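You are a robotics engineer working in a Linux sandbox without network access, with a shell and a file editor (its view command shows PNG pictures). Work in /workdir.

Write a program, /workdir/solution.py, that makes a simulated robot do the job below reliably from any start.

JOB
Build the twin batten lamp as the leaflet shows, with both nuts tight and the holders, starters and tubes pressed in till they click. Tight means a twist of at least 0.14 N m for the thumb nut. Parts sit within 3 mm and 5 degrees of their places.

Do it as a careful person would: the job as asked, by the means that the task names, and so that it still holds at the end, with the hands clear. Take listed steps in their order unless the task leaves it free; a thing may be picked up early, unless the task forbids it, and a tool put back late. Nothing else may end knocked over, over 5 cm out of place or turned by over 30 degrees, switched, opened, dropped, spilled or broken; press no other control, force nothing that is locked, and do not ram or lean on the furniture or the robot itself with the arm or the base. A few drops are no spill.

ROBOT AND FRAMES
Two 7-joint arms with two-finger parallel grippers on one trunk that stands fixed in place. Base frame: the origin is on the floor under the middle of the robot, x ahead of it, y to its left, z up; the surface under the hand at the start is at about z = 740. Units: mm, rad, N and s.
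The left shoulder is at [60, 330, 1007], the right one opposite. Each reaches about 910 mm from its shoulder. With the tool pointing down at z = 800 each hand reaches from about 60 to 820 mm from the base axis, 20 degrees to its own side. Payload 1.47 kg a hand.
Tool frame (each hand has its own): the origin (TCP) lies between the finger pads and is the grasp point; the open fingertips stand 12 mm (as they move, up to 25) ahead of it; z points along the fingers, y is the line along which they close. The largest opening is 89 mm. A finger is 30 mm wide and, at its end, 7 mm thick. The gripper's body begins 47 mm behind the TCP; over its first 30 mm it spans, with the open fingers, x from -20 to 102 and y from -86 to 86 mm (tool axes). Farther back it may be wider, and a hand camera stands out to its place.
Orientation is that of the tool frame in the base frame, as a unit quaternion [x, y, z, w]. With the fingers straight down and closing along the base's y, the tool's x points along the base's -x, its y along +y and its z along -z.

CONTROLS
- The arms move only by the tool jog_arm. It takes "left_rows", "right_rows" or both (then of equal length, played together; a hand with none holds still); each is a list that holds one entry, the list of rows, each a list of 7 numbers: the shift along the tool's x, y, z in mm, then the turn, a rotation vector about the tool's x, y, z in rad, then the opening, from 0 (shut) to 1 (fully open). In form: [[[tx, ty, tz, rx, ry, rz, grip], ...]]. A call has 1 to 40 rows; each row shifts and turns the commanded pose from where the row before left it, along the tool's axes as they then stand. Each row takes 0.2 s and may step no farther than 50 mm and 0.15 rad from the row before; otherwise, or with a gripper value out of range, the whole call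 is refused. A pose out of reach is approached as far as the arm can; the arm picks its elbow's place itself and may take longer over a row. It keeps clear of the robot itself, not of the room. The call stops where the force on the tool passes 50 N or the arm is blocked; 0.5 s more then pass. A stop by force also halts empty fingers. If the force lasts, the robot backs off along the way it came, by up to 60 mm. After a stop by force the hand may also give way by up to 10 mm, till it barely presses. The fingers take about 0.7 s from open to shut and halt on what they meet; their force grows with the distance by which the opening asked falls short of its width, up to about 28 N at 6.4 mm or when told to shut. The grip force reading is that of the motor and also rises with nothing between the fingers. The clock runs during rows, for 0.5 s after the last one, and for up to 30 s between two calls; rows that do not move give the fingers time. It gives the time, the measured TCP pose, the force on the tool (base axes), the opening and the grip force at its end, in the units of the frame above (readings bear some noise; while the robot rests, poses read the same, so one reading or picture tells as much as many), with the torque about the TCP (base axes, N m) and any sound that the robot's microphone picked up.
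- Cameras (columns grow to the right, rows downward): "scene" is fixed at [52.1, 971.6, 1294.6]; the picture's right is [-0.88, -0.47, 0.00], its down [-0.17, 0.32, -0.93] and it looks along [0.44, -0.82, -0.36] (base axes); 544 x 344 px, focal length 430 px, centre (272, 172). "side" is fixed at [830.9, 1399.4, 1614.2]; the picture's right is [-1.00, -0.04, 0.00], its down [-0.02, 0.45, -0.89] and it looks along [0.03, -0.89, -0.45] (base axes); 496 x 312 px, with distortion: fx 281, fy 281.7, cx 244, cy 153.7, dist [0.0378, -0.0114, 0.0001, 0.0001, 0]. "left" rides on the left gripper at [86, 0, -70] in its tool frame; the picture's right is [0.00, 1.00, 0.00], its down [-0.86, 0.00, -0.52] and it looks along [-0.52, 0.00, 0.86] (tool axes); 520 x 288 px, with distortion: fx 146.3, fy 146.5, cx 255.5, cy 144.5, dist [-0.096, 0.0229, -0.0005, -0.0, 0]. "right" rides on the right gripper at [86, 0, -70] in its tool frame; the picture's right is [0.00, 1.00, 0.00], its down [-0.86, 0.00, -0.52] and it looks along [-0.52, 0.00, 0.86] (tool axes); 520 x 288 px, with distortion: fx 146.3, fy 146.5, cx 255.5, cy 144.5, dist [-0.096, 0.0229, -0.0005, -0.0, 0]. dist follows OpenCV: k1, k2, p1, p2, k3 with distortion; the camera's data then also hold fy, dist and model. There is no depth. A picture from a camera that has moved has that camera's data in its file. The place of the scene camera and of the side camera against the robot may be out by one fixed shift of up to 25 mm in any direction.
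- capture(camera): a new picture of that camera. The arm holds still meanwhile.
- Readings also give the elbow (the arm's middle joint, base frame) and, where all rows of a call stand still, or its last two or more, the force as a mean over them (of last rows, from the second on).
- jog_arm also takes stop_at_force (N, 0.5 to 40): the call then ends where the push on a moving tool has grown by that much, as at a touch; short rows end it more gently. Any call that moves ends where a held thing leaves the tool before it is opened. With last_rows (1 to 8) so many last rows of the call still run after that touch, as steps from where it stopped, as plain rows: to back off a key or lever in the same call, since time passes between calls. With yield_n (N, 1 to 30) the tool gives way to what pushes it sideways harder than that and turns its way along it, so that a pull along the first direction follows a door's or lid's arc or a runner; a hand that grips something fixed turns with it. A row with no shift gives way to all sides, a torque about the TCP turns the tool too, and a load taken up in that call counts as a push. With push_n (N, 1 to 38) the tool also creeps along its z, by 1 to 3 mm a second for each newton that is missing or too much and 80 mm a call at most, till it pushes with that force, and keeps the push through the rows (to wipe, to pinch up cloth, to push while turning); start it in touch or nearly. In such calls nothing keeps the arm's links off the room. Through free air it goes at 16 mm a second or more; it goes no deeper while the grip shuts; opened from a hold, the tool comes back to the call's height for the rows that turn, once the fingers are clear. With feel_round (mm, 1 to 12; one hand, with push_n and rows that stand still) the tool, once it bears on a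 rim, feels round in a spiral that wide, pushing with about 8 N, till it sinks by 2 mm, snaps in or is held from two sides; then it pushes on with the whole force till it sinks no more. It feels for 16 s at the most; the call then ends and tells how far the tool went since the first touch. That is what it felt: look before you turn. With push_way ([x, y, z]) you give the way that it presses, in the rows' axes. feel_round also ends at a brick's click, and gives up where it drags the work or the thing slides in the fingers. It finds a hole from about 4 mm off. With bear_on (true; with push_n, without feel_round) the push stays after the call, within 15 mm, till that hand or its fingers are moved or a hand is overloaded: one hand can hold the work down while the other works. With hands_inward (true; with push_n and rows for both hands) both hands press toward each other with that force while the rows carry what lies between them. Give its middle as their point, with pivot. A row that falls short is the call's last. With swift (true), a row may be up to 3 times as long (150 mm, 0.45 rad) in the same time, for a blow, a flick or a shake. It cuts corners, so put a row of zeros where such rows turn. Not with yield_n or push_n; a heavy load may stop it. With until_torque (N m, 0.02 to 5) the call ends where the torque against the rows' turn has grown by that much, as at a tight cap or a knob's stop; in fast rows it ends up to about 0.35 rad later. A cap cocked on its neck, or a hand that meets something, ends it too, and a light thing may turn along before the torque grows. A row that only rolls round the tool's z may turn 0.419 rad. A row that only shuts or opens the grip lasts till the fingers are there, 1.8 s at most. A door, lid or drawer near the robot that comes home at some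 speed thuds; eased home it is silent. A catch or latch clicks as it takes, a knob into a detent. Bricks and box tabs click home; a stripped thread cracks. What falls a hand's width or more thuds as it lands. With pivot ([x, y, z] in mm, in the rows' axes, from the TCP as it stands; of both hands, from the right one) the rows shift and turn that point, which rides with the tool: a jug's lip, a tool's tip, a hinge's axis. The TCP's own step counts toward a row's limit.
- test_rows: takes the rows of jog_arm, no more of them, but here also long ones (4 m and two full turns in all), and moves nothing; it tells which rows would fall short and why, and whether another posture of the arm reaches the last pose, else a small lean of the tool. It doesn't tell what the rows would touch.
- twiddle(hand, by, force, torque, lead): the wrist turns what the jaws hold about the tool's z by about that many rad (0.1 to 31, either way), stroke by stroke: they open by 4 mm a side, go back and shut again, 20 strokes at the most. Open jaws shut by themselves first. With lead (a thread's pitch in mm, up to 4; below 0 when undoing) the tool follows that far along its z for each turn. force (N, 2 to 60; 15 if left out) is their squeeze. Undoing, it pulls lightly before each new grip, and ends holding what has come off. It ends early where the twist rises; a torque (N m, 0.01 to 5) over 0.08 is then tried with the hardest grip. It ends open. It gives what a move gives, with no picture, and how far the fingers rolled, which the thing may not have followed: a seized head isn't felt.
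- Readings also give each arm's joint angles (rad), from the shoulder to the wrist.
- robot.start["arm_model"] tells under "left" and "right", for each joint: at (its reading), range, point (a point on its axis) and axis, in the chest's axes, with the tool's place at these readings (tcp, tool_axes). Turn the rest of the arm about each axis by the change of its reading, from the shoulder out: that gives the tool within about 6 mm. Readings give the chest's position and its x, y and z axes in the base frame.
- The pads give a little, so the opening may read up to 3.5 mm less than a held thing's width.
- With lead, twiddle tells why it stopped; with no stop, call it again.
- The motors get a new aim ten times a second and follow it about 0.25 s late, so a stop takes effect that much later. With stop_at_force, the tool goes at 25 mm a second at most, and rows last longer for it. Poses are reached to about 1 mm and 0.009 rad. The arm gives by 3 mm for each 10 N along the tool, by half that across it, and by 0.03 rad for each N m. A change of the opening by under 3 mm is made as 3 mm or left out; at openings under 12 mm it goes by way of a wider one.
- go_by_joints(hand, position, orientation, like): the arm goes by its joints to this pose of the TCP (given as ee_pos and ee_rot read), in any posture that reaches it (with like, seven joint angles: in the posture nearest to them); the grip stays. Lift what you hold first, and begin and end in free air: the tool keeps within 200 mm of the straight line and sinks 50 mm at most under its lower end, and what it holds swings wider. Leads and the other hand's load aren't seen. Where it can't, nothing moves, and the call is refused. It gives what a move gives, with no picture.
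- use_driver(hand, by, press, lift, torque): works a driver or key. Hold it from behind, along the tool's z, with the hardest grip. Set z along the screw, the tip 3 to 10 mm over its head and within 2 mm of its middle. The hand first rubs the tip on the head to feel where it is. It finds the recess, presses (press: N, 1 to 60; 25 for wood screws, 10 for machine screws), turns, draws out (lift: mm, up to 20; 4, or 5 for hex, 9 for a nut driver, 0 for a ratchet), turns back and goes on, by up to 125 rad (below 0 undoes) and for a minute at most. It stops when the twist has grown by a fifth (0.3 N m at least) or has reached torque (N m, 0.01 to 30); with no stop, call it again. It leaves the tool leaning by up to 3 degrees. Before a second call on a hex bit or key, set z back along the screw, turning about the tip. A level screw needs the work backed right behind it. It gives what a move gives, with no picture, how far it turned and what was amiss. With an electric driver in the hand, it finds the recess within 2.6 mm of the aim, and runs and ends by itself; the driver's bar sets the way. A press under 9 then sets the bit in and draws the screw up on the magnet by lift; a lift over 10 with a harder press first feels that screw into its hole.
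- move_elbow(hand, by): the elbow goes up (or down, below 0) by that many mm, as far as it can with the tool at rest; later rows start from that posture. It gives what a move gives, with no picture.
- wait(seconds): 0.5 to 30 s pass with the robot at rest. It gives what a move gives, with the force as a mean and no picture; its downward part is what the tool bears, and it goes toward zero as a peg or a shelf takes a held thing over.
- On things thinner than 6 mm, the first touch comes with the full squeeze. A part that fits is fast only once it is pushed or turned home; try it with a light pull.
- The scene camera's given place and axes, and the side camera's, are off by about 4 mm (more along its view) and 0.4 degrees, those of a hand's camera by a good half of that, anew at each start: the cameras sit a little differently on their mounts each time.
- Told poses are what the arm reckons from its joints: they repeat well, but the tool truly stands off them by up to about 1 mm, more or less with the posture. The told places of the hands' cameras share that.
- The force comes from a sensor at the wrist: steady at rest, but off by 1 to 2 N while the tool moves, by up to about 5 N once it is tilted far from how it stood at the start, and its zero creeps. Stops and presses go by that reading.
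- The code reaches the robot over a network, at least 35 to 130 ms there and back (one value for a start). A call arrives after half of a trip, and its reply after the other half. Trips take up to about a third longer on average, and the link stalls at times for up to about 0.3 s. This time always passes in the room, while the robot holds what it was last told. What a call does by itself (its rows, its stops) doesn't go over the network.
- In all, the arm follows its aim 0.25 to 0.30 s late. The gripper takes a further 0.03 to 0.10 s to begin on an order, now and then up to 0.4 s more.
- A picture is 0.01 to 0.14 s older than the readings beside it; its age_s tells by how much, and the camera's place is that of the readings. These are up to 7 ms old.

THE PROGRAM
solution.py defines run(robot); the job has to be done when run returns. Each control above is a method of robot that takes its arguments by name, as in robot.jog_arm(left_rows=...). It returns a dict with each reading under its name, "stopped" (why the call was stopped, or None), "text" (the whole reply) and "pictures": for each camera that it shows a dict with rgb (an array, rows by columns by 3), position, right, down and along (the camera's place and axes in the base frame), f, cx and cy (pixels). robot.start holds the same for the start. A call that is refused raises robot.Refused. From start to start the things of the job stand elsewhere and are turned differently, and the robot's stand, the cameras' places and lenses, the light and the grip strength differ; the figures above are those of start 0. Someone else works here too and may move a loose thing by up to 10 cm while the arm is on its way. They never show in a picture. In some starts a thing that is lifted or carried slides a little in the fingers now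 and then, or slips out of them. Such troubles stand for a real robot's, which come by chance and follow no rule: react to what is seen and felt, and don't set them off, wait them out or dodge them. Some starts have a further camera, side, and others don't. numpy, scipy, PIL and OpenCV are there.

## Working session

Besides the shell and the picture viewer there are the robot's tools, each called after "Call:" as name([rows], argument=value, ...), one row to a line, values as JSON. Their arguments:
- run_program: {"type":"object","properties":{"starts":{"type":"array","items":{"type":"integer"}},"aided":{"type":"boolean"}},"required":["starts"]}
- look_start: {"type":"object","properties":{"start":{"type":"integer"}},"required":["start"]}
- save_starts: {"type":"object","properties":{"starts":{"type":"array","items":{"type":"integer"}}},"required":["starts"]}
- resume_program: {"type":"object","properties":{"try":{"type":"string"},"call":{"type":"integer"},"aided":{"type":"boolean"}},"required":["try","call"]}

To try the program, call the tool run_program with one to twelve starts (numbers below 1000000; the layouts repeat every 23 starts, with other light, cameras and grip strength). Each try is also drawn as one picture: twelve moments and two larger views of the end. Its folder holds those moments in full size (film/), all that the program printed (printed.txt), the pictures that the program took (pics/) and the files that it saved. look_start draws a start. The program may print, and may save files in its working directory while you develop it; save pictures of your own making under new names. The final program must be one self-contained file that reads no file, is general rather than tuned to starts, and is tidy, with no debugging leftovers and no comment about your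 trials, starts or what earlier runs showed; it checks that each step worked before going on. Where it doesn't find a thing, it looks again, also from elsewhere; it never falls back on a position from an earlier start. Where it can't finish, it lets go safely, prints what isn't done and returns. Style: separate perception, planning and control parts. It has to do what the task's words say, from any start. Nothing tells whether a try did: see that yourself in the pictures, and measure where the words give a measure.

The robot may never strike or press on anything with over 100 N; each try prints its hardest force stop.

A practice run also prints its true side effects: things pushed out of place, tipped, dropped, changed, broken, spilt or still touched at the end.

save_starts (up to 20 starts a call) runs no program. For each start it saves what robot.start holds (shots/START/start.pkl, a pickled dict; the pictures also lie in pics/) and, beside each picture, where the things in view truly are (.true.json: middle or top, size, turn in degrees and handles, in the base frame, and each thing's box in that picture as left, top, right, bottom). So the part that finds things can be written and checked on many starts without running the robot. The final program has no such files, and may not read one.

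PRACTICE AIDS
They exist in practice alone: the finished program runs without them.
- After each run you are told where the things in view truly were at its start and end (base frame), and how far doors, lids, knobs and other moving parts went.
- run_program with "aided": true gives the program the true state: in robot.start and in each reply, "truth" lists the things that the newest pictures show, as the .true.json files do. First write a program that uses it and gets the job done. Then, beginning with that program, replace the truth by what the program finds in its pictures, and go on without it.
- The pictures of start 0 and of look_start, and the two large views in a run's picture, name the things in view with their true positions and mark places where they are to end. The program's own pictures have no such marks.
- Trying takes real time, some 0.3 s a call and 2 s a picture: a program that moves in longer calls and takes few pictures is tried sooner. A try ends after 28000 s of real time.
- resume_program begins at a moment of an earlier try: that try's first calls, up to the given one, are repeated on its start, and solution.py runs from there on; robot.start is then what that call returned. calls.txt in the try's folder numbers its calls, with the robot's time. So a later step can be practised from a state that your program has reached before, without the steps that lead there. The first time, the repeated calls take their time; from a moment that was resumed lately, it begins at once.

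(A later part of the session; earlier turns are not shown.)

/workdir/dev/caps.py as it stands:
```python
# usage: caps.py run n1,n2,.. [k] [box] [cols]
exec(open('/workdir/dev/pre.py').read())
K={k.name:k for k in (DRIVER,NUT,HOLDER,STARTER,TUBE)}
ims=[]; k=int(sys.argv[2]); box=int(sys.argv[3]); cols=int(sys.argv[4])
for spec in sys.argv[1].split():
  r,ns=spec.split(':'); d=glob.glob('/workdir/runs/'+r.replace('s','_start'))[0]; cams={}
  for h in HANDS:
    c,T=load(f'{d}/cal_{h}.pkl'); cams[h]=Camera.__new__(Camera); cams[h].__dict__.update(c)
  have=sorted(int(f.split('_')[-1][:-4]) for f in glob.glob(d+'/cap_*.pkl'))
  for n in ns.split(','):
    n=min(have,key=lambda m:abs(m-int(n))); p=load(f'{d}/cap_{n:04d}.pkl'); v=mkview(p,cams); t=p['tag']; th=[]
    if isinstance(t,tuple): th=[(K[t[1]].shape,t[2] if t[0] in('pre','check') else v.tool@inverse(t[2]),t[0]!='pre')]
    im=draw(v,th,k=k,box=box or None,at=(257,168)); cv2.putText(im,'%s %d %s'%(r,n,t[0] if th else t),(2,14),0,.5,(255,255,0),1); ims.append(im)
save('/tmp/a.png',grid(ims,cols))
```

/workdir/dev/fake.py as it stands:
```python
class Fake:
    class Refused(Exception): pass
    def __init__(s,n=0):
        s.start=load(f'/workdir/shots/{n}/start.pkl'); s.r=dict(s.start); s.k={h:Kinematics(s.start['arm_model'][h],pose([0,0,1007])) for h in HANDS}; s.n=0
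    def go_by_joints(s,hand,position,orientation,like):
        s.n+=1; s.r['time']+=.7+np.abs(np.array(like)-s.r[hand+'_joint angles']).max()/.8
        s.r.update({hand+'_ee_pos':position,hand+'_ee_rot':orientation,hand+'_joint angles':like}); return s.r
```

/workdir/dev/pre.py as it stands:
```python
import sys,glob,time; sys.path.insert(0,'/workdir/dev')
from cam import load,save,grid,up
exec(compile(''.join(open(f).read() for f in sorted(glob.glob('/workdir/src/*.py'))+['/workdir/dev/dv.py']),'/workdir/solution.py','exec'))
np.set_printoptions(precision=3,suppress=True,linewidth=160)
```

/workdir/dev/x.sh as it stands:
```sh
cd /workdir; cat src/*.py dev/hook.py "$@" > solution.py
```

```bash
cd /workdir && for a in 016_start10:413 019_start49:482 019_start57:456; do d=${a%:*}; n=${a#*:}; echo "-- $d"; awk -v n=$n '$1>=n{print; if(/check/) exit}' runs/$d/log.txt | cut -c1-130; done; echo; awk '$1>=484 && $1<=512' runs/019_start49/spy.txt | cut -c1-150
```

```text
-- 016_start10
413 t891 gauge 0.6 [ 0.12 -0.54  0.05  0.49 -0.15  1.98] ([633.0, 57.0, 840.0], -88.0, 1)
416 t896 tray 0.97 [-0.09  1.04  0.04 -0.  ]
418 t900 touch [-0.01  7.   -0.  ] [0.14 7.26 9.46]
421 t905 touch [0. 0. 0.] [0.2  0.52 3.3 ]
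430 t916 force [33.9   4.96  7.48]
431 t917 pressed False [0.91 1.25 2.6 ]
438 t925 check 0.56 [0.21 0.83 1.31] ([595.0, 72.0, 783.0], -93.0, 0)
-- 019_start49
482 t1161 gauge 0.75 [ 0.16 -0.27  0.18 -0.18 -0.17 14.61] None
485 t1167 tray 0.98 [-0.4   0.03  0.09  0.  ]
487 t1172 touch [0.02 7.   0.  ] [0.35 6.46 8.57]
490 t1176 touch [0. 0. 0.] [0.56 0.23 4.2 ]
501 t1189 force [30.2   5.94 10.  ]
502 t1191 pressed False [0.63 1.4  2.4 ]
510 t1200 check 0.68 None
-- 019_start57
456 t1033 gauge 0.88 [-0.07 -0.02  0.08  0.11  0.05  3.04] None
459 t1039 tray 0.96 [-0.6  -0.45  0.2  -0.  ]
461 t1043 touch [ 0.02 -7.    0.  ] [-0.3  -6.78  8.38]
464 t1048 touch [0. 0. 0.] [-0.05  0.62  5.44]
467 t1051 force [10.7   4.43  4.02]
468 t1051 coax [0.16 0.6  5.09]
471 t1056 touch [ 0.03 -0.97  0.  ] [ 0.65 -0.08  5.04]
473 t1058 force [11.4   3.96  4.83]
474 t1059 coax [0.5  0.08 4.76]
477 t1063 touch [-0.96 -1.28  0.  ] [-0.05 -0.19  4.9 ]
480 t1066 force [11.3   2.75  6.93]
481 t1067 coax [-0.05 -0.06  4.79]
484 t1071 touch [-2.09 -0.93  0.  ] [-2.08  0.32  8.13]
487 t1074 touch [-1.29 -2.12  0.  ] [-1.17 -0.99  7.95]
490 t1078 touch [ 0.22 -2.53  0.  ] [ 0.68 -0.55  4.93]
493 t1081 force [11.5   4.3   8.68]
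494 t1082 coax [ 0.64 -0.9   4.66]
497 t1086 touch [ 0.85 -0.44  0.  ] [0.48 0.26 5.34]
500 t1089 force [10.6   6.8   7.26]
501 t1090 coax [0.81 0.07 4.95]
504 t1094 touch [ 0.08 -2.88  0.  ] [ 0.61 -0.73  4.55]
506 t1096 force [10.7   3.81  5.28]
507 t1097 coax [ 0.25 -0.86  4.11]
512 t1103 force [30.3   6.18 11.61]
513 t1104 pressed False [ 0.4  -0.92  3.76]
521 t1112 check 0.61 None

484 jog_ r 1167.7 rt2084 [641.9, 149.1, 817.1] F [2.3, 0.3, 1.7] w 20.8 {'stop_at_force': 6} 
485 capture right
486 jog_ r 1169.0 rt2086 [641.7, 156.2, 816.7] F [2.1, -0.1, 1.7] w 20.8  
487 jog_ r 1172.0 rt2090 [641.3, 156.6, 807.5] F [2.1, -0.3, 2.5] w 20.8 {'stop_at_force': 4.0} ["stopped in row 12 (right hand): the force on the too
488 jog_ r 1173.0 rt2092 [641.0, 157.0, 811.3] F [1.9, 0.2, 1.6] w 20.8  
489 jog_ r 1174.2 rt2093 [640.8, 149.4, 811.3] F [2.2, 0.4, 1.6] w 20.8  
490 jog_ r 1176.9 rt2098 [641.5, 150.3, 803.7] F [2.5, 1.5, 2.2] w 20.8 {'stop_at_force': 4.0} ["stopped in row 11 (right hand): the force on the tool
491 jog_ r 1178.1 rt2101 [641.4, 150.1, 803.9] F [1.0, 1.1, 6.0] w 20.8  
492 jog_ r 1179.3 rt2104 [641.6, 150.6, 803.4] F [1.8, 1.6, 8.0] w 20.8  
493 jog_ r 1180.5 rt2106 [641.7, 150.8, 803.2] F [-0.3, -1.3, 11.6] w 20.8  
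494 jog_ r 1181.8 rt2109 [641.4, 150.9, 802.8] F [0.7, 0.6, 14.4] w 20.8  
495 jog_ r 1183.0 rt2112 [641.4, 151.0, 802.7] F [-0.8, -1.0, 18.6] w 20.8  
496 jog_ r 1184.2 rt2115 [641.5, 151.1, 802.8] F [-0.8, -0.3, 21.5] w 20.8  
497 jog_ r 1185.4 rt2118 [641.6, 151.2, 802.7] F [-2.8, -2.8, 24.9] w 20.8  
498 jog_ r 1186.6 rt2121 [641.6, 151.3, 802.6] F [0.3, 0.6, 27.5] w 20.8  
499 jog_ r 1187.6 rt2123 [641.8, 151.4, 802.5] F [0.8, 1.2, 28.3] w 20.8  
500 jog_ r 1188.6 rt2126 [641.9, 151.6, 802.3] F [-1.7, -0.6, 29.9] w 20.8  
501 jog_ r 1189.5 rt2128 [641.9, 151.6, 802.2] F [-1.6, -1.7, 31.8] w 20.8  
502 jog_ r 1191.3 rt2131 [641.7, 151.6, 802.0] F [2.0, 2.1, 5.3] w 20.8  
503 jog_ r 1192.4 rt2134 [642.0, 150.6, 799.7] F [2.7, 1.9, 3.7] w 30.0  
504 jog_ r 1194.0 rt2136 [640.1, 150.7, 873.9] F [2.3, 0.3, 1.3] w 30.0  
505 go_b r 1196.9 rt2138 [569.0, 193.7, 867.2] F [0.2, 0.1, 0.4] w 30.0 {'dq': 0.0, 'q': [0.768, 0.915, 0.035, 1.014, 0.021, 1.038, 0.508]} 
506 go_b r 1198.3 rt2139 [578.3, 197.2, 836.5] F [-0.5, 0.6, 0.6] w 30.0 {'dq': 0.03, 'q': [0.885, 1.058, -0.11, 0.843, -0.058, 1.108, 0.86]} 
507 jog_ r 1199.5 rt2139 [578.2, 197.3, 836.9] F [-0.4, 0.4, 0.4] w 88.8  
508 capture right
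509 jog_ r 1200.6 rt2140 [577.6, 147.0, 837.2] F [-0.5, 0.5, 0.3] w 88.8  
510 capture right
511 go_b r 1203.5 rt2142 [569.8, -327.7, 1060.0] F [-1.1, 0.1, 0.2] w 88.8 {'dq': 0.01, 'q': [0.492, -0.087, -0.38, 1.943, -0.298, 1.072, 0.332]} 
512 go_b r 1206.1 rt2144 [299.8, -500.4, 979.9] F [-0.4, 0.3, 0.5] w 88.8 {'dq': 0.03, 'q': [0.115, -1.0, -0.653, 2.662, -0.508, 1.203, -0.183]} 
```

```bash
cd /workdir && grep -n "last degrees" src/d2_find.py && sh dev/x.sh && wc -l solution.py && df -h /workdir | tail -1
```

```text
204:    if kind is STARTER:    # the score hardly tells the last degrees of its spin
2070 solution.py
/dev/vda        252G   12G   70G  15% /
```

Call:
run_program(starts=[81,84,86,92,94,95,96,97,98,99,100,107])

```text
start 81: the program ran to its end; ended at 1422 s after 617 calls; force stops 0; side effects: none; picture: runs/023_start81/film.png
truly, at the start (base frame, mm): lamp driver middle [497.0, 354.0, 767.0], turned 140.0 degrees; thumb nut middle [688.0, 300.0, 763.0], turned 19.0 degrees; thumb nut middle [599.0, 229.0, 763.0], turned -178.0 degrees; tube holder middle [423.0, -83.0, 756.0], turned -180.0 degrees; tube holder middle [404.0, -252.0, 747.0], turned -74.0 degrees; tube holder middle [545.0, -468.0, 761.0], turned -62.0 degrees; tube holder middle [538.0, -336.0, 761.0], turned 70.0 degrees; starter middle [687.0, -276.0, 764.0], turned -156.0 degrees; starter middle [622.0, -287.0, 764.0], turned 107.0 degrees; light tube middle [668.0, -40.0, 770.0], turned -90.0 degrees; light tube middle [720.0, -40.0, 770.0], turned -90.0 degrees; batten tray middle [545.0, -40.0, 767.0], turned -90.0 degrees; batten kit board middle [600.0, -40.0, 755.0], turned -90.0 degrees; batten leaflet middle [870.0, -40.0, 873.0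], turned -90.0 degrees
truly, at the end (base frame, mm): lamp driver middle [546.0, -40.0, 781.0], turned -90.0 degrees; thumb nut middle [546.0, -94.0, 790.0], turned -169.0 degrees; thumb nut middle [546.0, 14.0, 790.0], turned 41.0 degrees; tube holder middle [592.0, 113.0, 783.0], turned 90.0 degrees; tube holder middle [500.0, 113.0, 783.0], turned 91.0 degrees; tube holder middle [592.0, -193.0, 783.0], turned -89.0 degrees; tube holder middle [500.0, -193.0, 783.0], turned -90.0 degrees; starter middle [546.0, 72.0, 781.0], turned -91.0 degrees; starter middle [546.0, -152.0, 781.0], turned -89.0 degrees; light tube middle [500.0, -40.0, 795.0], turned 90.0 degrees; light tube middle [592.0, -40.0, 795.0], turned 90.0 degrees
Fitted: lamp driver.
Fitted: thumb nut.
Fitted: thumb nut.
Fitted: tube holder.
Fitted: tube holder.
Fitted: tube holder.
Fitted: tube holder.
Fitted: starter.
Setback: no starter comes to lie as needed.
Fitted: starter.
Fitted: light tube.
Fitted: light tube.
The lamp is built.

start 84: the program ran to its end; ended at 1541 s after 693 calls; force stops 0; side effects: none; picture: runs/023_start84/film.png
truly, at the start (base frame, mm): lamp driver middle [514.0, 426.0, 767.0], turned -75.0 degrees; thumb nut middle [727.0, 294.0, 763.0], turned 8.0 degrees; thumb nut middle [679.0, 385.0, 763.0], turned -139.0 degrees; tube holder middle [542.0, -258.0, 761.0], turned 110.0 degrees; tube holder middle [428.0, -207.0, 758.0], turned -180.0 degrees; tube holder middle [463.0, -163.0, 761.0], turned -102.0 degrees; tube holder middle [441.0, -325.0, 761.0], turned 140.0 degrees; starter middle [572.0, -297.0, 764.0], turned 20.0 degrees; starter middle [575.0, -148.0, 764.0], turned 77.0 degrees; light tube middle [668.0,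 60.0, 770.0], turned -90.0 degrees; light tube middle [720.0, 60.0, 770.0], turned -90.0 degrees; batten tray middle [545.0, 60.0, 767.0], turned -90.0 degrees; batten kit board middle [600.0, 60.0, 755.0], turned -90.0 degrees
truly, at the end (base frame, mm): lamp driver middle [546.0, 59.0, 781.0], turned 90.0 degrees; thumb nut middle [545.0, 114.0, 790.0], turned 51.0 degrees; thumb nut middle [545.0, 6.0, 790.0], turned -135.0 degrees; tube holder middle [591.0, -93.0, 783.0], turned -91.0 degrees; tube holder middle [500.0, 213.0, 782.0], turned 90.0 degrees; tube holder middle [592.0, 213.0, 783.0], turned 90.0 degrees; tube holder middle [499.0, -93.0, 783.0], turned -91.0 degrees; starter middle [546.0, 172.0, 781.0], turned 90.0 degrees; starter middle [545.0, -52.0, 781.0], turned -91.0 degrees; light tube middle [591.0, 60.0, 795.0], turned -90.0 degrees; light tube middle [499.0, 60.0, 795.0], turned -90.0 degrees
Fitted: lamp driver.
Fitted: thumb nut.
Fitted: thumb nut.
Fitted: tube holder.
Fitted: tube holder.
Fitted: tube holder.
Fitted: tube holder.
Setback: the fingers do not get round the starter.
Setback: the starter sits badly in the fingers.
Setback: the starter sits badly in the fingers.
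Fitted: starter.
Fitted: starter.
Fitted: light tube.
Fitted: light tube.
The lamp is built.

start 86: the program ran to its end; ended at 1232 s after 566 calls; force stops 0; side effects: none; picture: runs/023_start86/film.png
truly, at the start (base frame, mm): lamp driver middle [417.0, 437.0, 764.0], turned -40.0 degrees; thumb nut middle [641.0, 365.0, 764.0], turned -95.0 degrees; thumb nut middle [701.0, 365.0, 764.0], turned 143.0 degrees; tube holder middle [411.0, 55.0, 747.0], turned 1.0 degrees; tube holder middle [469.0, -177.0, 761.0], turned -79.0 degrees; tube holder middle [398.0, -189.0, 747.0], turned -141.0 degrees; tube holder middle [459.0, -296.0, 761.0], turned 140.0 degrees; starter middle [623.0, -200.0, 765.0], turned 94.0 degrees; starter middle [694.0, -195.0, 765.0], turned 173.0 degrees; light tube middle [668.0, 110.0, 770.0], turned -90.0 degrees; light tube middle [720.0, 110.0, 770.0], turned -90.0 degrees; batten tray middle [545.0, 110.0, 767.0], turned -90.0 degrees; batten kit board middle [600.0, 110.0, 755.0], turned -90.0 degrees
truly, at the end (base frame, mm): lamp driver middle [545.0, 110.0, 781.0], turned -90.0 degrees; thumb nut middle [545.0, 164.0, 790.0], turned 28.0 degrees; thumb nut middle [545.0, 56.0, 790.0], turned -117.0 degrees; tube holder middle [500.0, 263.0, 783.0], turned 90.0 degrees; tube holder middle [592.0, 263.0, 783.0], turned 90.0 degrees; tube holder middle [592.0, -43.0, 783.0], turned -90.0 degrees; tube holder middle [499.0, -43.0, 783.0], turned -90.0 degrees; starter middle [545.0, -2.0, 781.0], turned 90.0 degrees; starter middle [545.0, 222.0, 781.0], turned -90.0 degrees; light tube middle [591.0, 110.0, 795.0], turned -90.0 degrees; light tube middle [499.0, 110.0, 795.0], turned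 -90.0 degrees
Fitted: lamp driver.
Fitted: thumb nut.
Fitted: thumb nut.
Fitted: tube holder.
Fitted: tube holder.
Fitted: tube holder.
Setback: the right arm was stopped: stopped (right hand): the held thing left the tool; the commanded pose is now the measured one.
Fitted: tube holder.
Fitted: starter.
Fitted: starter.
Fitted: light tube.
Fitted: light tube.
The lamp is built.

start 92: the program ran to its end; ended at 1711 s after 764 calls; force stops 0; side effects: none; picture: runs/023_start92/film.png
truly, at the start (base frame, mm): lamp driver middle [416.0, 386.0, 764.0], turned 149.0 degrees; thumb nut middle [584.0, 476.0, 764.0], turned 110.0 degrees; thumb nut middle [620.0, 369.0, 764.0], turned 58.0 degrees; tube holder middle [404.0, -128.0, 747.0], turned 40.0 degrees; tube holder middle [441.0, -359.0, 761.0], turned 124.0 degrees; tube holder middle [461.0, -311.0, 761.0], turned 52.0 degrees; tube holder middle [421.0, -169.0, 747.0], turned -89.0 degrees; starter middle [648.0, -281.0, 765.0], turned -117.0 degrees; starter middle [686.0, -190.0, 765.0], turned -141.0 degrees; light tube middle [668.0, 60.0, 770.0], turned -90.0 degrees; light tube middle [720.0, 60.0, 770.0], turned -90.0 degrees; batten tray middle [545.0, 60.0, 767.0], turned -90.0 degrees; batten kit board middle [600.0, 60.0, 755.0], turned -90.0 degrees
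truly, at the end (base frame, mm): lamp driver middle [546.0, 60.0, 781.0], turned 90.0 degrees; thumb nut middle [545.0, 114.0, 790.0], turned 82.0 degrees; thumb nut middle [545.0, 6.0, 790.0], turned -121.0 degrees; tube holder middle [499.0, 213.0, 782.0], turned 91.0 degrees; tube holder middle [499.0, -93.0, 783.0], turned -91.0 degrees; tube holder middle [591.0, -93.0, 783.0], turned -90.0 degrees; tube holder middle [592.0, 213.0, 783.0], turned 90.0 degrees; starter middle [545.0, 172.0, 781.0], turned 90.0 degrees; starter middle [546.0, -52.0, 781.0], turned -90.0 degrees; light tube middle [499.0, 60.0, 795.0], turned -90.0 degrees; light tube middle [591.0, 60.0, 795.0], turned -90.0 degrees
Fitted: lamp driver.
Fitted: thumb nut.
Fitted: thumb nut.
Fitted: tube holder.
Fitted: tube holder.
Fitted: tube holder.
Fitted: tube holder.
Setback: the starter sits badly in the fingers.
Setback: the starter sits badly in the fingers.
Setback: no starter comes to lie as needed.
Fitted: starter.
Fitted: starter.
Fitted: light tube.
Fitted: light tube.
The lamp is built.

start 94: the program ran to its end; ended at 1628 s after 721 calls; force stops 0; side effects: none; picture: runs/023_start94/film.png
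truly, at the start (base frame, mm): lamp driver middle [520.0, 282.0, 764.0], turned -120.0 degrees; thumb nut middle [785.0, 230.0, 764.0], turned -17.0 degrees; thumb nut middle [762.0, 314.0, 764.0], turned 101.0 degrees; tube holder middle [604.0, -413.0, 761.0], turned -16.0 degrees; tube holder middle [527.0, -102.0, 757.0], turned 180.0 degrees; tube holder middle [651.0, -334.0, 761.0], turned 16.0 degrees; tube holder middle [540.0, -353.0, 761.0], turned -128.0 degrees; starter middle [746.0, -240.0, 765.0], turned 169.0 degrees; starter middle [692.0, -191.0, 765.0], turned -152.0 degrees; light tube middle [768.0, 10.0, 770.0], turned -90.0 degrees; light tube middle [820.0, 10.0, 770.0], turned -90.0 degrees; batten tray middle [645.0, 10.0, 767.0], turned -90.0 degrees; batten kit board middle [700.0, 10.0, 755.0], turned -90.0 degrees
truly, at the end (base frame, mm): lamp driver middle [646.0, 9.0, 781.0], turned 90.0 degrees; thumb nut middle [646.0, 64.0, 790.0], turned 61.0 degrees; thumb nut middle [646.0, -44.0, 790.0], turned -146.0 degrees; tube holder middle [600.0, 163.0, 783.0], turned -90.0 degrees; tube holder middle [692.0, 163.0, 783.0], turned -89.0 degrees; tube holder middle [600.0, -143.0, 783.0], turned -90.0 degrees; tube holder middle [692.0, -143.0, 782.0], turned -90.0 degrees; starter middle [646.0, 122.0, 781.0], turned 90.0 degrees; starter middle [646.0, -102.0, 781.0], turned 90.0 degrees; light tube middle [600.0, 10.0, 795.0], turned -90.0 degrees; light tube middle [692.0, 10.0, 795.0], turned -90.0 degrees
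Fitted: lamp driver.
Fitted: thumb nut.
Fitted: thumb nut.
Fitted: tube holder.
Fitted: tube holder.
Setback: the right hand lost its part.
Fitted: tube holder.
Setback: the left arm was stopped: stopped (left hand): the held thing left the tool; the commanded pose is now the measured one.
Fitted: tube holder.
Fitted: starter.
Setback: the right hand lost its part.
Fitted: starter.
Fitted: light tube.
Fitted: light tube.
The lamp is built.

start 95: the program ran to its end; ended at 1388 s after 579 calls; force stops 0; side effects: none; picture: runs/023_start95/film.png
truly, at the start (base frame, mm): lamp driver middle [543.0, 387.0, 767.0], turned 80.0 degrees; thumb nut middle [714.0, 391.0, 763.0], turned 164.0 degrees; thumb nut middle [716.0, 324.0, 763.0], turned 123.0 degrees; tube holder middle [550.0, 115.0, 761.0], turned 133.0 degrees; tube holder middle [512.0, -11.0, 752.0], turned -143.0 degrees; tube holder middle [567.0, -291.0, 761.0], turned -93.0 degrees; tube holder middle [640.0, -362.0, 761.0], turned -38.0 degrees; starter middle [652.0, -315.0, 764.0], turned 148.0 degrees; starter middle [652.0, -138.0, 764.0], turned 88.0 degrees; light tube middle [768.0, 60.0, 770.0], turned -90.0 degrees; light tube middle [820.0, 60.0, 770.0], turned -90.0 degrees; batten tray middle [645.0, 60.0, 767.0], turned -90.0 degrees; batten kit board middle [700.0, 60.0, 755.0], turned -90.0 degrees
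truly, at the end (base frame, mm): lamp driver middle [646.0, 60.0, 781.0], turned 90.0 degrees; thumb nut middle [646.0, 114.0, 790.0], turned 81.0 degrees; thumb nut middle [646.0, 6.0, 790.0], turned -165.0 degrees; tube holder middle [692.0, -93.0, 783.0], turned -91.0 degrees; tube holder middle [600.0, 213.0, 783.0], turned 90.0 degrees; tube holder middle [600.0, -93.0, 783.0], turned -91.0 degrees; tube holder middle [692.0, 213.0, 783.0], turned 90.0 degrees; starter middle [646.0, -52.0, 781.0], turned -90.0 degrees; starter middle [646.0, 172.0, 781.0], turned 90.0 degrees; light tube middle [600.0, 60.0, 795.0], turned 90.0 degrees; light tube middle [692.0, 60.0, 795.0], turned -90.0 degrees
Fitted: lamp driver.
Fitted: thumb nut.
Fitted: thumb nut.
Fitted: tube holder.
Fitted: tube holder.
Fitted: tube holder.
Fitted: tube holder.
Fitted: starter.
Fitted: starter.
Fitted: light tube.
Fitted: light tube.
The lamp is built.

start 96: the program ran to its end; ended at 1320 s after 593 calls; force stops 0; side effects: none; picture: runs/023_start96/film.png
truly, at the start (base frame, mm): lamp driver middle [449.0, 39.0, 759.0], turned -76.0 degrees; thumb nut middle [689.0, 266.0, 764.0], turned 80.0 degrees; thumb nut middle [663.0, 370.0, 764.0], turned 32.0 degrees; tube holder middle [459.0, -57.0, 747.0], turned -89.0 degrees; tube holder middle [519.0, -246.0, 761.0], turned 14.0 degrees; tube holder middle [452.0, -279.0, 747.0], turned 121.0 degrees; tube holder middle [456.0, -246.0, 747.0], turned 157.0 degrees; starter middle [609.0, -247.0, 765.0], turned 165.0 degrees; starter middle [717.0, -281.0, 765.0], turned 116.0 degrees; light tube middle [718.0, -40.0, 770.0], turned -90.0 degrees; light tube middle [770.0, -40.0, 770.0], turned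 -90.0 degrees; batten tray middle [595.0, -40.0, 767.0], turned -90.0 degrees
truly, at the end (base frame, mm): lamp driver middle [596.0, -40.0, 781.0], turned -90.0 degrees; thumb nut middle [595.0, 14.0, 790.0], turned 104.0 degrees; thumb nut middle [595.0, -94.0, 790.0], turned -145.0 degrees; tube holder middle [550.0, 113.0, 782.0], turned 90.0 degrees; tube holder middle [549.0, -193.0, 783.0], turned -90.0 degrees; tube holder middle [642.0, 112.0, 783.0], turned 90.0 degrees; tube holder middle [641.0, -194.0, 782.0], turned -90.0 degrees; starter middle [595.0, 72.0, 781.0], turned -90.0 degrees; starter middle [595.0, -152.0, 781.0], turned -90.0 degrees; light tube middle [549.0, -40.0, 795.0], turned 90.0 degrees; light tube middle [641.0, -41.0, 795.0], turned -90.0 degrees
Fitted: lamp driver.
Fitted: thumb nut.
Fitted: thumb nut.
Fitted: tube holder.
Fitted: tube holder.
Fitted: tube holder.
Fitted: tube holder.
Setback: the right arm has no clear path.
Fitted: starter.
Fitted: starter.
Fitted: light tube.
Fitted: light tube.
The lamp is built.

start 97: the program ran to its end; ended at 1346 s after 555 calls; force stops 0; side effects: none; picture: runs/023_start97/film.png
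truly, at the start (base frame, mm): lamp driver middle [540.0, 279.0, 767.0], turned 96.0 degrees; thumb nut middle [657.0, 317.0, 764.0], turned 104.0 degrees; thumb nut middle [723.0, 449.0, 764.0], turned 51.0 degrees; tube holder middle [507.0, -101.0, 747.0], turned -56.0 degrees; tube holder middle [544.0, -268.0, 761.0], turned 126.0 degrees; tube holder middle [557.0, -134.0, 761.0], turned -118.0 degrees; tube holder middle [624.0, -286.0, 761.0], turned -126.0 degrees; starter middle [708.0, -254.0, 765.0], turned 128.0 degrees; starter middle [749.0, -136.0, 765.0], turned 168.0 degrees; light tube middle [768.0, 110.0, 770.0], turned -90.0 degrees; light tube middle [820.0, 110.0, 770.0], turned -90.0 degrees; batten tray middle [645.0, 110.0, 767.0], turned -90.0 degrees; batten kit board middle [700.0, 110.0, 755.0], turned -90.0 degrees
truly, at the end (base frame, mm): lamp driver middle [646.0, 109.0, 781.0], turned -90.0 degrees; thumb nut middle [646.0, 56.0, 790.0], turned -125.0 degrees; thumb nut middle [646.0, 164.0, 790.0], turned 122.0 degrees; tube holder middle [600.0, 263.0, 782.0], turned 90.0 degrees; tube holder middle [600.0, -43.0, 783.0], turned -91.0 degrees; tube holder middle [692.0, 263.0, 782.0], turned 90.0 degrees; tube holder middle [692.0, -43.0, 783.0], turned -90.0 degrees; starter middle [646.0, 222.0, 781.0], turned 90.0 degrees; starter middle [646.0, -2.0, 781.0], turned 90.0 degrees; light tube middle [600.0, 110.0, 795.0], turned -90.0 degrees; light tube middle [692.0, 110.0, 795.0], turned -90.0 degrees
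Fitted: lamp driver.
Fitted: thumb nut.
Fitted: thumb nut.
Fitted: tube holder.
Fitted: tube holder.
Fitted: tube holder.
Fitted: tube holder.
Fitted: starter.
Fitted: starter.
Fitted: light tube.
Fitted: light tube.
The lamp is built.

start 98: the program ran to its end; ended at 1230 s after 561 calls; force stops 0; side effects: none; picture: runs/023_start98/film.png
truly, at the start (base frame, mm): lamp driver middle [579.0, 493.0, 767.0], turned -177.0 degrees; thumb nut middle [747.0, 370.0, 763.0], turned 47.0 degrees; thumb nut middle [659.0, 381.0, 763.0], turned -177.0 degrees; tube holder middle [498.0, -327.0, 758.0], turned -90.0 degrees; tube holder middle [464.0, -241.0, 747.0], turned -43.0 degrees; tube holder middle [486.0, -106.0, 761.0], turned -173.0 degrees; tube holder middle [542.0, -346.0, 752.0], turned -95.0 degrees; starter middle [662.0, -165.0, 764.0], turned -155.0 degrees; starter middle [619.0, -240.0, 764.0], turned 36.0 degrees; light tube middle [718.0, 110.0, 770.0], turned -90.0 degrees; light tube middle [770.0, 110.0, 770.0], turned -90.0 degrees; batten tray middle [595.0, 110.0, 767.0], turned -90.0 degrees; batten kit board middle [650.0, 110.0, 755.0], turned -90.0 degrees
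truly, at the end (base frame, mm): lamp driver middle [595.0, 110.0, 781.0], turned 90.0 degrees; thumb nut middle [595.0, 56.0, 790.0], turned -166.0 degrees; thumb nut middle [595.0, 164.0, 790.0], turned 53.0 degrees; tube holder middle [642.0, -43.0, 783.0], turned -90.0 degrees; tube holder middle [642.0, 263.0, 782.0], turned 90.0 degrees; tube holder middle [550.0, 263.0, 782.0], turned 90.0 degrees; tube holder middle [550.0, -43.0, 783.0], turned -91.0 degrees; starter middle [595.0, -2.0, 781.0], turned -91.0 degrees; starter middle [596.0, 222.0, 781.0], turned -90.0 degrees; light tube middle [641.0, 110.0, 795.0], turned -90.0 degrees; light tube middle [549.0, 110.0, 795.0], turned -90.0 degrees
Fitted: lamp driver.
Fitted: thumb nut.
Fitted: thumb nut.
Fitted: tube holder.
Fitted: tube holder.
Fitted: tube holder.
Fitted: tube holder.
Fitted: starter.
Setback: the right hand lost its part.
Fitted: starter.
Fitted: light tube.
Fitted: light tube.
The lamp is built.

start 99: the program ran to its end; ended at 1751 s after 824 calls; force stops 0; side effects: none; picture: runs/023_start99/film.png
truly, at the start (base frame, mm): lamp driver middle [561.0, 406.0, 767.0], turned 92.0 degrees; thumb nut middle [635.0, 418.0, 764.0], turned -176.0 degrees; thumb nut middle [705.0, 338.0, 764.0], turned 155.0 degrees; tube holder middle [588.0, -208.0, 761.0], turned -90.0 degrees; tube holder middle [507.0, -336.0, 761.0], turned 113.0 degrees; tube holder middle [443.0, -57.0, 747.0], turned -117.0 degrees; tube holder middle [496.0, -163.0, 761.0], turned -54.0 degrees; starter middle [718.0, -202.0, 765.0], turned 134.0 degrees; starter middle [677.0, -312.0, 765.0], turned 130.0 degrees; light tube middle [718.0, 60.0, 770.0], turned -90.0 degrees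; light tube middle [770.0, 60.0, 770.0], turned -90.0 degrees; batten tray middle [595.0, 60.0, 767.0], turned -90.0 degrees; batten kit board middle [650.0, 60.0, 755.0], turned -90.0 degrees
truly, at the end (base frame, mm): lamp driver middle [596.0, 58.0, 781.0], turned -90.0 degrees; thumb nut middle [596.0, 113.0, 790.0], turned 49.0 degrees; thumb nut middle [596.0, 5.0, 790.0], turned -122.0 degrees; tube holder middle [642.0, -94.0, 783.0], turned -90.0 degrees; tube holder middle [550.0, -94.0, 782.0], turned -91.0 degrees; tube holder middle [550.0, 212.0, 782.0], turned -90.0 degrees; tube holder middle [642.0, 212.0, 783.0], turned 90.0 degrees; starter middle [596.0, -53.0, 781.0], turned 90.0 degrees; starter middle [596.0, 171.0, 781.0], turned 90.0 degrees; light tube middle [550.0, 59.0, 795.0], turned 90.0 degrees; light tube middle [642.0, 59.0, 795.0], turned -90.0 degrees
Fitted: lamp driver.
Fitted: thumb nut.
Fitted: thumb nut.
Fitted: tube holder.
Fitted: tube holder.
Fitted: tube holder.
Fitted: tube holder.
Fitted: starter.
Setback: the starter sits badly in the fingers.
Fitted: starter.
Setback: the light tube is not fast.
Setback: the light tube is not fast.
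Fitted: light tube.
Fitted: light tube.
The lamp is built.

start 100: the program ran to its end; ended at 1320 s after 566 calls; force stops 0; side effects: none; picture: runs/023_start100/film.png
truly, at the start (base frame, mm): lamp driver middle [455.0, 441.0, 767.0], turned -114.0 degrees; thumb nut middle [634.0, 463.0, 763.0], turned 142.0 degrees; thumb nut middle [678.0, 372.0, 763.0], turned 135.0 degrees; tube holder middle [417.0, -39.0, 747.0], turned -67.0 degrees; tube holder middle [429.0, 90.0, 759.0], turned -180.0 degrees; tube holder middle [543.0, -101.0, 761.0], turned -152.0 degrees; tube holder middle [534.0, -310.0, 761.0], turned -62.0 degrees; starter middle [557.0, -240.0, 764.0], turned 27.0 degrees; starter middle [583.0, -316.0, 764.0], turned 38.0 degrees; light tube middle [668.0, 110.0, 770.0], turned -90.0 degrees; light tube middle [720.0, 110.0, 770.0], turned -90.0 degrees; batten tray middle [545.0, 110.0, 767.0], turned -90.0 degrees; batten kit board middle [600.0, 110.0, 755.0], turned -90.0 degrees
truly, at the end (base frame, mm): lamp driver middle [546.0, 110.0, 781.0], turned 90.0 degrees; thumb nut middle [546.0, 164.0, 790.0], turned 57.0 degrees; thumb nut middle [546.0, 56.0, 790.0], turned -152.0 degrees; tube holder middle [592.0, 263.0, 782.0], turned 90.0 degrees; tube holder middle [500.0, 263.0, 783.0], turned 90.0 degrees; tube holder middle [592.0, -43.0, 783.0], turned -90.0 degrees; tube holder middle [500.0, -43.0, 783.0], turned -90.0 degrees; starter middle [546.0, 222.0, 781.0], turned -90.0 degrees; starter middle [546.0, -2.0, 781.0], turned -89.0 degrees; light tube middle [500.0, 110.0, 795.0], turned -90.0 degrees; light tube middle [592.0, 110.0, 795.0], turned -90.0 degrees
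Fitted: lamp driver.
Fitted: thumb nut.
Fitted: thumb nut.
Fitted: tube holder.
Fitted: tube holder.
Fitted: tube holder.
Fitted: tube holder.
Fitted: starter.
Fitted: starter.
Fitted: light tube.
Fitted: light tube.
The lamp is built.

start 107: the program ran to its end; ended at 1464 s after 653 calls; force stops 0; side effects: none; picture: runs/023_start107/film.png
truly, at the start (base frame, mm): lamp driver middle [514.0, 426.0, 767.0], turned -75.0 degrees; thumb nut middle [727.0, 294.0, 763.0], turned 8.0 degrees; thumb nut middle [679.0, 385.0, 763.0], turned -139.0 degrees; tube holder middle [541.0, -258.0, 761.0], turned 110.0 degrees; tube holder middle [428.0, -207.0, 758.0], turned -180.0 degrees; tube holder middle [463.0, -163.0, 761.0], turned -102.0 degrees; tube holder middle [440.0, -325.0, 761.0], turned 140.0 degrees; starter middle [572.0, -297.0, 764.0], turned 20.0 degrees; starter middle [575.0, -148.0, 764.0], turned 77.0 degrees; light tube middle [668.0, 60.0, 770.0], turned -90.0 degrees; light tube middle [720.0, 60.0, 770.0], turned -90.0 degrees; batten tray middle [545.0, 60.0, 767.0], turned -90.0 degrees; batten kit board middle [600.0, 60.0, 755.0], turned -90.0 degrees
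truly, at the end (base frame, mm): lamp driver middle [546.0, 59.0, 781.0], turned 90.0 degrees; thumb nut middle [546.0, 114.0, 790.0], turned 42.0 degrees; thumb nut middle [546.0, 6.0, 790.0], turned -126.0 degrees; tube holder middle [592.0, -93.0, 782.0], turned -90.0 degrees; tube holder middle [500.0, 213.0, 783.0], turned 90.0 degrees; tube holder middle [592.0, 213.0, 783.0], turned 90.0 degrees; tube holder middle [500.0, -93.0, 783.0], turned -91.0 degrees; starter middle [546.0, 172.0, 781.0], turned -89.0 degrees; starter middle [546.0, -52.0, 781.0], turned -90.0 degrees; light tube middle [500.0, 60.0, 795.0], turned -90.0 degrees; light tube middle [592.0, 60.0, 795.0], turned -90.0 degrees
Fitted: lamp driver.
Fitted: thumb nut.
Fitted: thumb nut.
Fitted: tube holder.
Fitted: tube holder.
Fitted: tube holder.
Fitted: tube holder.
Setback: the fingers do not get round the starter.
Setback: the fingers do not get round the starter.
Fitted: starter.
Fitted: starter.
Fitted: light tube.
Fitted: light tube.
The lamp is built.
```

```bash
cd /workdir; cp dev/solution_run022.py solution.py; awk '/== light tube/{f=1} f' runs/023_start99/log.txt | cut -c1-130; grep -n "snap\|pop" runs/023_start99/spy.txt | cut -c1-120
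```

```text
569 t1401 == light tube left (-46.0, 0, 27) 16 34 [717.84  58.98 767.53]
572 t1408 pre 0.86 [1.06 0.67 0.06]
577 t1415 gauge 0.56 [ 0.16  5.41  1.24 -0.82 -0.01  0.11] None
580 t1419 tray 0.95 [ 0.82 -0.13 -0.08  0.  ]
582 t1425 touch [0. 0. 0.] [ 0.52 -0.05  4.01]
592 t1437 force [33.4   5.96 10.38]
593 t1438 pressed False [ 1.49 -0.42  2.85]
600 t1446 check 0.4 None
603 t1450 tray 0.93 [ 1.49 -0.31  0.49  0.  ]
615 t1469 force [41.9   5.85  8.48]
616 t1471 pressed home False [ 3.18 -0.46  1.15]
620 t1474 tray 0.95 [ 1.24 -0.53 -0.09  0.  ]
636 t1494 force [41.6   5.88  8.49]
637 t1496 pressed home False [ 1.71  0.22 13.13]
643 t1502 check 0.41 None
643 t1502 SETBACK the light tube is not fast
657 t1520 follow 0.87 [ 0.89 -0.73  0.14]
661 t1525 check 0.45 None
664 t1528 tray 0.94 [ 1.08 -0.89  0.37 -0.  ]
677 t1546 force [43.1   6.01 10.77]
678 t1548 pressed home False [ 2.53 -0.63  1.06]
682 t1552 tray 0.94 [ 1.49 -0.86 -0.02 -0.  ]
696 t1570 force [42.   6.3 10. ]
697 t1572 pressed home False [-0.47  0.14 12.86]
703 t1577 check 0.46 None
703 t1577 SETBACK the light tube is not fast
717 t1596 follow 0.74 [ 1.16 -0.66  0.15]
721 t1602 light tube near [772.  84. 762.] seen with score 0.00 False
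725 t1607 light tube near [532.  84. 769.] seen with score 0.00 False
725 t1607 light tube near [532.  84. 769.] seen with score 0.00 True
729 t1612 light tube near [529.  33. 768.] seen with score 0.00 False
729 t1612 light tube near [529.  33. 768.] seen with score 0.22 True
733 t1617 light tube near [769.   3. 762.] seen with score 0.00 False
737 t1620 light tube near [772.  27. 762.] seen with score 0.00 False
750 t1641 light tube near [549.  60. 795.] seen with score 0.46 True
754 t1644 light tube near [641.  59. 795.] seen with score 0.00 True
758 t1649 light tube near [549.  60. 795.] seen with score 0.50 True
762 t1653 light tube near [544.  57. 775.] seen with score 0.00 False
762 t1653 light tube near [544.  57. 775.] seen with score 0.58 True
766 t1659 light tube near [540.  59. 771.] seen with score 0.00 False
766 t1659 light tube near [540.  59. 771.] seen with score 0.59 True
766 t1659 == light tube left (-46.0, 0, 27) 16 34 [550.81  55.21 801.98]
769 t1667 pre 0.48 [-0.84 -1.91 -0.02]
774 t1676 gauge 0.7 [-0.01  1.1   0.02  0.36 -0.   -0.07] None
777 t1680 tray 0.93 [ 1.32 -0.72  0.48  0.  ]
779 t1687 touch [0. 0. 0.] [-0.2   1.44  0.91]
784 t1693 force [18.7   4.84 10.03]
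785 t1694 pressed True [-0.12  0.24 -1.18]
792 t1703 check 0.57 None
796 t1707 light tube near [771.  59. 771.] seen with score 0.86 False
796 t1707 == light tube left (46.0, 0, 27) 16 34 [770.56  59.11 769.2 ]
799 t1714 pre 0.91 [-0.02 -0.18  0.02]
804 t1720 gauge 0.64 [-0.13  0.01 -0.15  0.24  0.01 -0.04] None
807 t1725 tray 0.96 [ 1.51 -0.91  0.04 -0.  ]
809 t1730 touch [0. 0. 0.] [ 0.26 -1.23  5.57]
814 t1736 force [14.7   4.05  4.43]
815 t1737 pressed True [ 0.17 -0.47 -0.37]
822 t1747 check 0.75 None
824 t1751 END real 3359
229:229 jog_ l 646.0 rt1101 [548.6, 235.6, 801.1] F [-0.8, -0.5, 15.8] w 24.0  ['heard: snap']
266:266 jog_ r 699.8 rt1184 [549.0, -116.9, 804.2] F [-0.1, -0.5, 16.1] w 24.0  ['heard: snap']
306:306 jog_ l 759.0 rt1264 [640.9, 236.3, 802.5] F [-0.9, -0.5, 16.2] w 24.0  ['heard: snap']
359:359 jog_ r 849.7 rt1406 [641.2, -116.4, 805.8] F [-1.5, -0.5, 14.7] w 24.0  ['heard: snap']
415:415 jog_ l 1000.0 rt1891 [584.0, 187.1, 802.8] F [-2.9, -0.3, 14.0] w 20.8  ['heard: snap']
556:556 jog_ l 1383.3 rt2787 [599.0, -33.3, 804.7] F [-3.4, 2.1, 24.3] w 20.8  ['heard: snap']
784:784 jog_ l 1693.3 rt3266 [543.3, 9.9, 814.2] F [-4.1, 2.3, 18.1] w 16.0  ['heard: snap']
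814:814 jog_ l 1736.9 rt3342 [647.2, 109.9, 814.6] F [-3.9, 1.4, 14.0] w 15.6  ['heard: snap']
```

```bash
cd /workdir && for s in 84 107 81 92; do echo "--- $s"; awk '/== starter/{f=1} /== light/{f=0} f' runs/023_start$s/log.txt | grep -v "touch\|force\|tray\|follow\|check\|coax" | sed 's/seen with score//; s/ t[0-9]* / /' | cut -c1-100; done
```

```text
--- 84
399 == starter left (0, 112.0, 0) 21 32 [ 574.65 -147.92  764.36]
403 pre 0.53 [0.82 0.47 0.03]
404 blocked [-1.63  0.75 -8.97]
405 SETBACK the fingers do not get round the starter
427 starter near [ 572. -297.  764.]  0.68 False
431 starter near [ 566. -147.  764.]  0.65 False
437 starter near [ 575. -148.  764.]  0.72 False
437 == starter left (0, -112.0, 0) 21 32 [ 574.92 -148.16  764.38]
441 pre 0.56 [-0.53  0.63 -0.05]
448 gauge 0.89 [-0.23 -0.17  0.06  0.15 -0.07  8.98] None
448 room -2.2796153884832666
456 laid -0.1
458 SETBACK the starter sits badly in the fingers
479 starter near [ 572. -297.  764.]  0.65 False
483 starter near [ 566. -147.  764.]  0.64 False
487 starter near [ 572. -297.  764.]  0.58 False
487 == starter right (0, 112.0, 0) 21 39 [ 572.1  -296.92  764.32]
491 pre 0.5 [-0.11 -0.36 -0.  ]
498 gauge 0.83 [-0.21  0.16  0.12  0.22  0.11 13.44] None
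498 room -1.253163234696757
504 laid -0.2
506 SETBACK the starter sits badly in the fingers
525 starter near [ 572. -297.  764.]  0.63 False
529 starter near [ 566. -147.  764.]  0.65 False
533 starter near [ 572. -296.  764.]  0.62 False
533 == starter right None 21 39 [ 571.76 -295.5   764.44]
536 pre 0.69 [ 0.4  -0.04 -0.01]
543 laid 0.1
551 starter near [355.  60. 750.]  0.78 False
551 == starter left (0, 112.0, 0) 21 39 [354.1   60.95 750.33]
554 pre 0.6 [0.8  0.28 0.04]
560 gauge 0.78 [-0.05 -0.23  0.32 -0.49  0.17  2.5 ] None
573 pressed True [0.36 0.15 0.55]
587 starter near [ 575. -149.  764.]  0.59 False
587 == starter right None 21 32 [ 575.08 -148.48  764.36]
590 pre 0.56 [-0.44 -0.13 -0.  ]
597 laid 0.1
604 starter near [355.  60. 750.]  0.73 False
604 == starter right (0, -112.0, 0) 21 39 [355.53  58.2  750.35]
607 pre 0.76 [ 0.66 -0.18  0.02]
614 gauge 0.77 [-0.21 -0.09  0.23  0.04 -0.01 -3.62] None
626 pressed True [0.29 0.29 0.41]
639 light tube near [668.  60. 769.]  0.86 False
--- 107
406 == starter left (0, 112.0, 0) 21 32 [ 575.09 -148.61  764.74]
410 pre 0.46 [-0.87 -0.68 -0.05]
411 blocked [ -0.8    0.77 -10.62]
412 SETBACK the fingers do not get round the starter
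434 starter near [ 569. -289.  765.]  0.58 False
438 starter near [ 575. -151.  765.]  0.58 False
444 starter near [ 574. -148.  765.]  0.60 False
444 == starter left (0, 112.0, 0) 21 32 [ 574.81 -148.54  764.75]
447 pre 0.46 [-0.92 -0.54 -0.07]
448 blocked [-1.34 -0.21 -2.83]
449 SETBACK the fingers do not get round the starter
471 starter near [ 572. -298.  765.]  0.54 False
475 starter near [ 566. -148.  765.]  0.53 False
479 starter near [ 572. -297.  765.]  0.58 False
479 == starter right None 21 39 [ 572.38 -297.38  764.71]
482 pre 0.72 [-0.5  -0.34 -0.01]
489 laid 0.3
497 starter near [355.  60. 751.]  0.69 False
497 == starter left (0, 112.0, 0) 21 39 [356.24  58.21 750.58]
500 pre 0.74 [-1.15 -0.47 -0.1 ]
506 gauge 0.89 [-0.01 -1.04  0.11 -1.08 -0.25 -6.64] None
518 pressed True [0.27 0.22 0.42]
533 starter near [ 574. -148.  765.]  0.55 False
533 == starter right None 21 32 [ 575.13 -148.44  764.7 ]
536 pre 0.55 [-0.47 -0.24 -0.  ]
543 laid 0.4
550 starter near [355.  60. 751.]  0.67 False
550 == starter right (0, -112.0, 0) 21 39 [356.5   60.84 750.54]
554 pre 0.45 [-0.25 -0.74 -0.05]
562 gauge 0.58 [-0.64 -0.43  0.13 -0.25  0.2  -2.61] None
581 pressed True [ 0.25 -0.06  0.6 ]
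596 light tube near [668.  59. 769.]  0.77 False
--- 81
367 == starter right (0, 112.0, 0) 21 39 [ 688.19 -278.5   765.66]
371 pre 0.61 [ 0.52  0.56 -0.02]
378 gauge 0.8 [-0.26  0.42  0.18  0.62  0.1   0.64] None
393 pressed False [-0.32  1.07  1.44]
411 pressed home True [0.51 0.62 1.2 ]
422 starter near [ 625. -286.  765.]  0.53 False
422 == starter right None 21 39 [ 620.94 -288.45  765.5 ]
425 pre 0.54 [ 1.1   0.45 -0.03]
432 laid -0.3
439 starter near [355. -41. 751.]  0.68 False
439 == starter right None 21 39 [351.98 -39.12 750.51]
442 pre 0.61 [ 1.48 -1.71  0.01]
448 laid -0.7
455 starter near [355. -41. 751.]  0.68 False
455 == starter right None 21 39 [353.06 -38.83 750.5 ]
458 pre 0.6 [ 1.56 -1.55  0.01]
464 laid -0.5
471 starter near [355. -41. 751.]  0.68 False
471 == starter right None 21 39 [353.6  -38.25 750.59]
474 pre 0.82 [ 0.59 -1.61 -0.05]
480 laid -0.4
487 starter near [355. -41. 751.]  0.63 False
487 == starter left None 21 39 [353.99 -39.14 750.43]
492 pre 0.81 [ 0.05 -1.91 -0.05]
498 laid -0.7
500 SETBACK no starter comes to lie as needed
524 starter near [355. -41. 751.]  0.71 False
524 == starter right (0, -112.0, 0) 21 27 [355.56 -40.57 750.65]
528 pre 0.61 [ 0.64 -0.96  0.06]
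534 gauge 0.85 [-0.72  0.3   0.18 -0.1   0.08 -2.02] None
548 pressed True [-0.2  -0.19  0.42]
560 light tube near [669. -40. 771.]  0.87 False
--- 92
399 == starter right (0, 112.0, 0) 21 39 [ 648.08 -282.92  765.29]
402 pre 0.56 [-0.64  0.43  0.  ]
408 gauge 0.8 [-0.23 -0.18  0.21  0.05  0.1  -4.37] None
408 room -1.0956158776341827
414 laid -0.2
416 SETBACK the starter sits badly in the fingers
434 light tube near [668.  57. 762.]  0.80 False
438 light tube near [719.  57. 762.]  0.83 False
444 starter near [ 647. -282.  765.]  0.57 False
448 starter near [ 683. -192.  765.]  0.52 False
452 starter near [ 648. -283.  765.]  0.61 False
452 == starter right (0, 112.0, 0) 21 39 [ 648.23 -282.69  764.91]
457 pre 0.48 [-0.16  0.03 -0.02]
464 gauge 0.71 [-0.46 -0.39  0.1  -1.01  0.08 -6.22] None
464 room -0.46584320805782653
471 laid 1.4
473 SETBACK the starter sits badly in the fingers
492 starter near [ 641. -279.  765.]  0.60 False
496 starter near [ 685. -192.  765.]  0.61 False
496 == starter right None 21 39 [ 684.99 -191.49  764.92]
499 pre 0.59 [ 0.6  -0.24 -0.01]
506 laid 0.1
514 starter near [355.  59. 751.]  0.71 False
514 == starter right None 21 39 [357.21  59.64 750.64]
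519 pre 0.74 [-0.31 -0.57 -0.02]
525 laid -0.1
533 starter near [355.  59. 751.]  0.68 False
533 == starter left None 21 39 [354.07  60.18 750.54]
536 pre 0.69 [ 0.06  1.12 -0.01]
542 laid -0.0
551 starter near [355.  59. 751.]  0.70 False
551 == starter right None 21 39 [357.73  59.   750.87]
554 pre 0.69 [-0.97  0.6  -0.03]
560 laid 0.2
567 starter near [355.  59. 751.]  0.68 False
567 == starter right (0, -112.0, 0) 21 39 [355.52  57.17 751.02]
571 pre 0.57 [-0.46  0.84 -0.02]
577 gauge 0.69 [-0.04 -0.15  0.29  0.24  0.03  0.25] None
592 SOUND heard: pop
592 pressed False [ 0.63 -0.68  0.36]
594 SETBACK no starter comes to lie as needed
614 light tube near [668.  66. 762.]  0.81 False
618 light tube near [722.  57. 762.]  0.84 False
624 starter near [ 641. -279.  765.]  0.50 False
632 starter near [ 649. -283.  765.]  0.57 False
632 == starter right None 21 39 [ 648.89 -282.57  764.8 ]
635 pre 0.73 [-0.91  0.16 -0.01]
642 laid -0.2
650 starter near [355.  59. 751.]  0.70 False
650 == starter right None 21 39 [355.2   59.54 750.47]
655 pre 0.72 [ 0.82 -0.23 -0.03]
661 laid -0.1
669 starter near [355.  59. 751.]  0.67 False
669 == starter left (0, 112.0, 0) 21 39 [357.38  59.5  750.63]
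672 pre 0.84 [-1.08 -0.64 -0.09]
682 gauge 0.76 [-0.49 -0.51  0.02 -0.19  0.14  5.04] None
696 pressed True [ 0.63 -0.25 -0.06]
708 light tube near [668.  59. 770.]  0.81 False
```

```bash
cd /workdir && cat dev/st.py | head -30; sed -n '404p' runs/023_start84/spy.txt | cut -c1-140; sed -n '411p;448p' runs/023_start107/spy.txt | cut -c1-140; sed -n '402p' runs/023_start84/spy.txt | cut -c1-90;  sed -n '409p;446p' runs/023_start107/spy.txt | cut -c1-90; OMP_NUM_THREADS=1 python3 dev/caps.py "023s107:410,447" 2 0 1
```

```text
exec(open('/workdir/dev/pre.py').read()); exec(open('/workdir/dev/fake.py').read())
K={k.name:k for k in (DRIVER,NUT,HOLDER,STARTER,TUBE)}
def state(spec):
    r,n=spec.split(':'); d='/workdir/runs/'+r.replace('s','_start'); s=load(f'{d}/set_{n}.pkl')
    link=Link(Fake(0)); arms=[Arm(link,h) for h in HANDS]; link.reading=s['read']
    sc=Scene(s['tray'],s['board'],[Part(K[k],T) for k,T,_ in s['loose']],[Part(K[k],T,se) for k,T,se in s['fitted']],s['failed'])
    return arms,sc,s
404 jog_ l 942.2 rt1518 [553.7, -137.7, 794.3] F [0.3, 0.5, 2.4] w 31.8 {'stop_at_force': 6} ["stopped in row 10 (left hand): the force on t
411 jog_ l 953.9 rt1591 [550.8, -139.8, 795.0] F [-0.1, -0.1, 2.8] w 31.6 {'stop_at_force': 6} ["stopped in row 9 (left hand): the force on 
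448 jog_ l 1027.6 rt1750 [554.9, -145.6, 789.9] F [-0.5, 0.2, 3.3] w 31.6 {'stop_at_force': 6} ["stopped in row 9 (left hand): the force on 
402 go_b l 939.4 rt1514 [528.8, -129.7, 819.4] F [-0.4, -0.5, 0.1] w 31.8 {'dq': 0.06, 'q'
409 go_b l 951.4 rt1588 [529.5, -131.4, 819.8] F [-0.1, -0.3, 0.6] w 31.6 {'dq': 0.06, 'q'
446 go_b l 1024.9 rt1746 [526.6, -139.0, 820.5] F [-0.4, -0.5, 0.7] w 31.6 {'dq': 0.06, 'q
```

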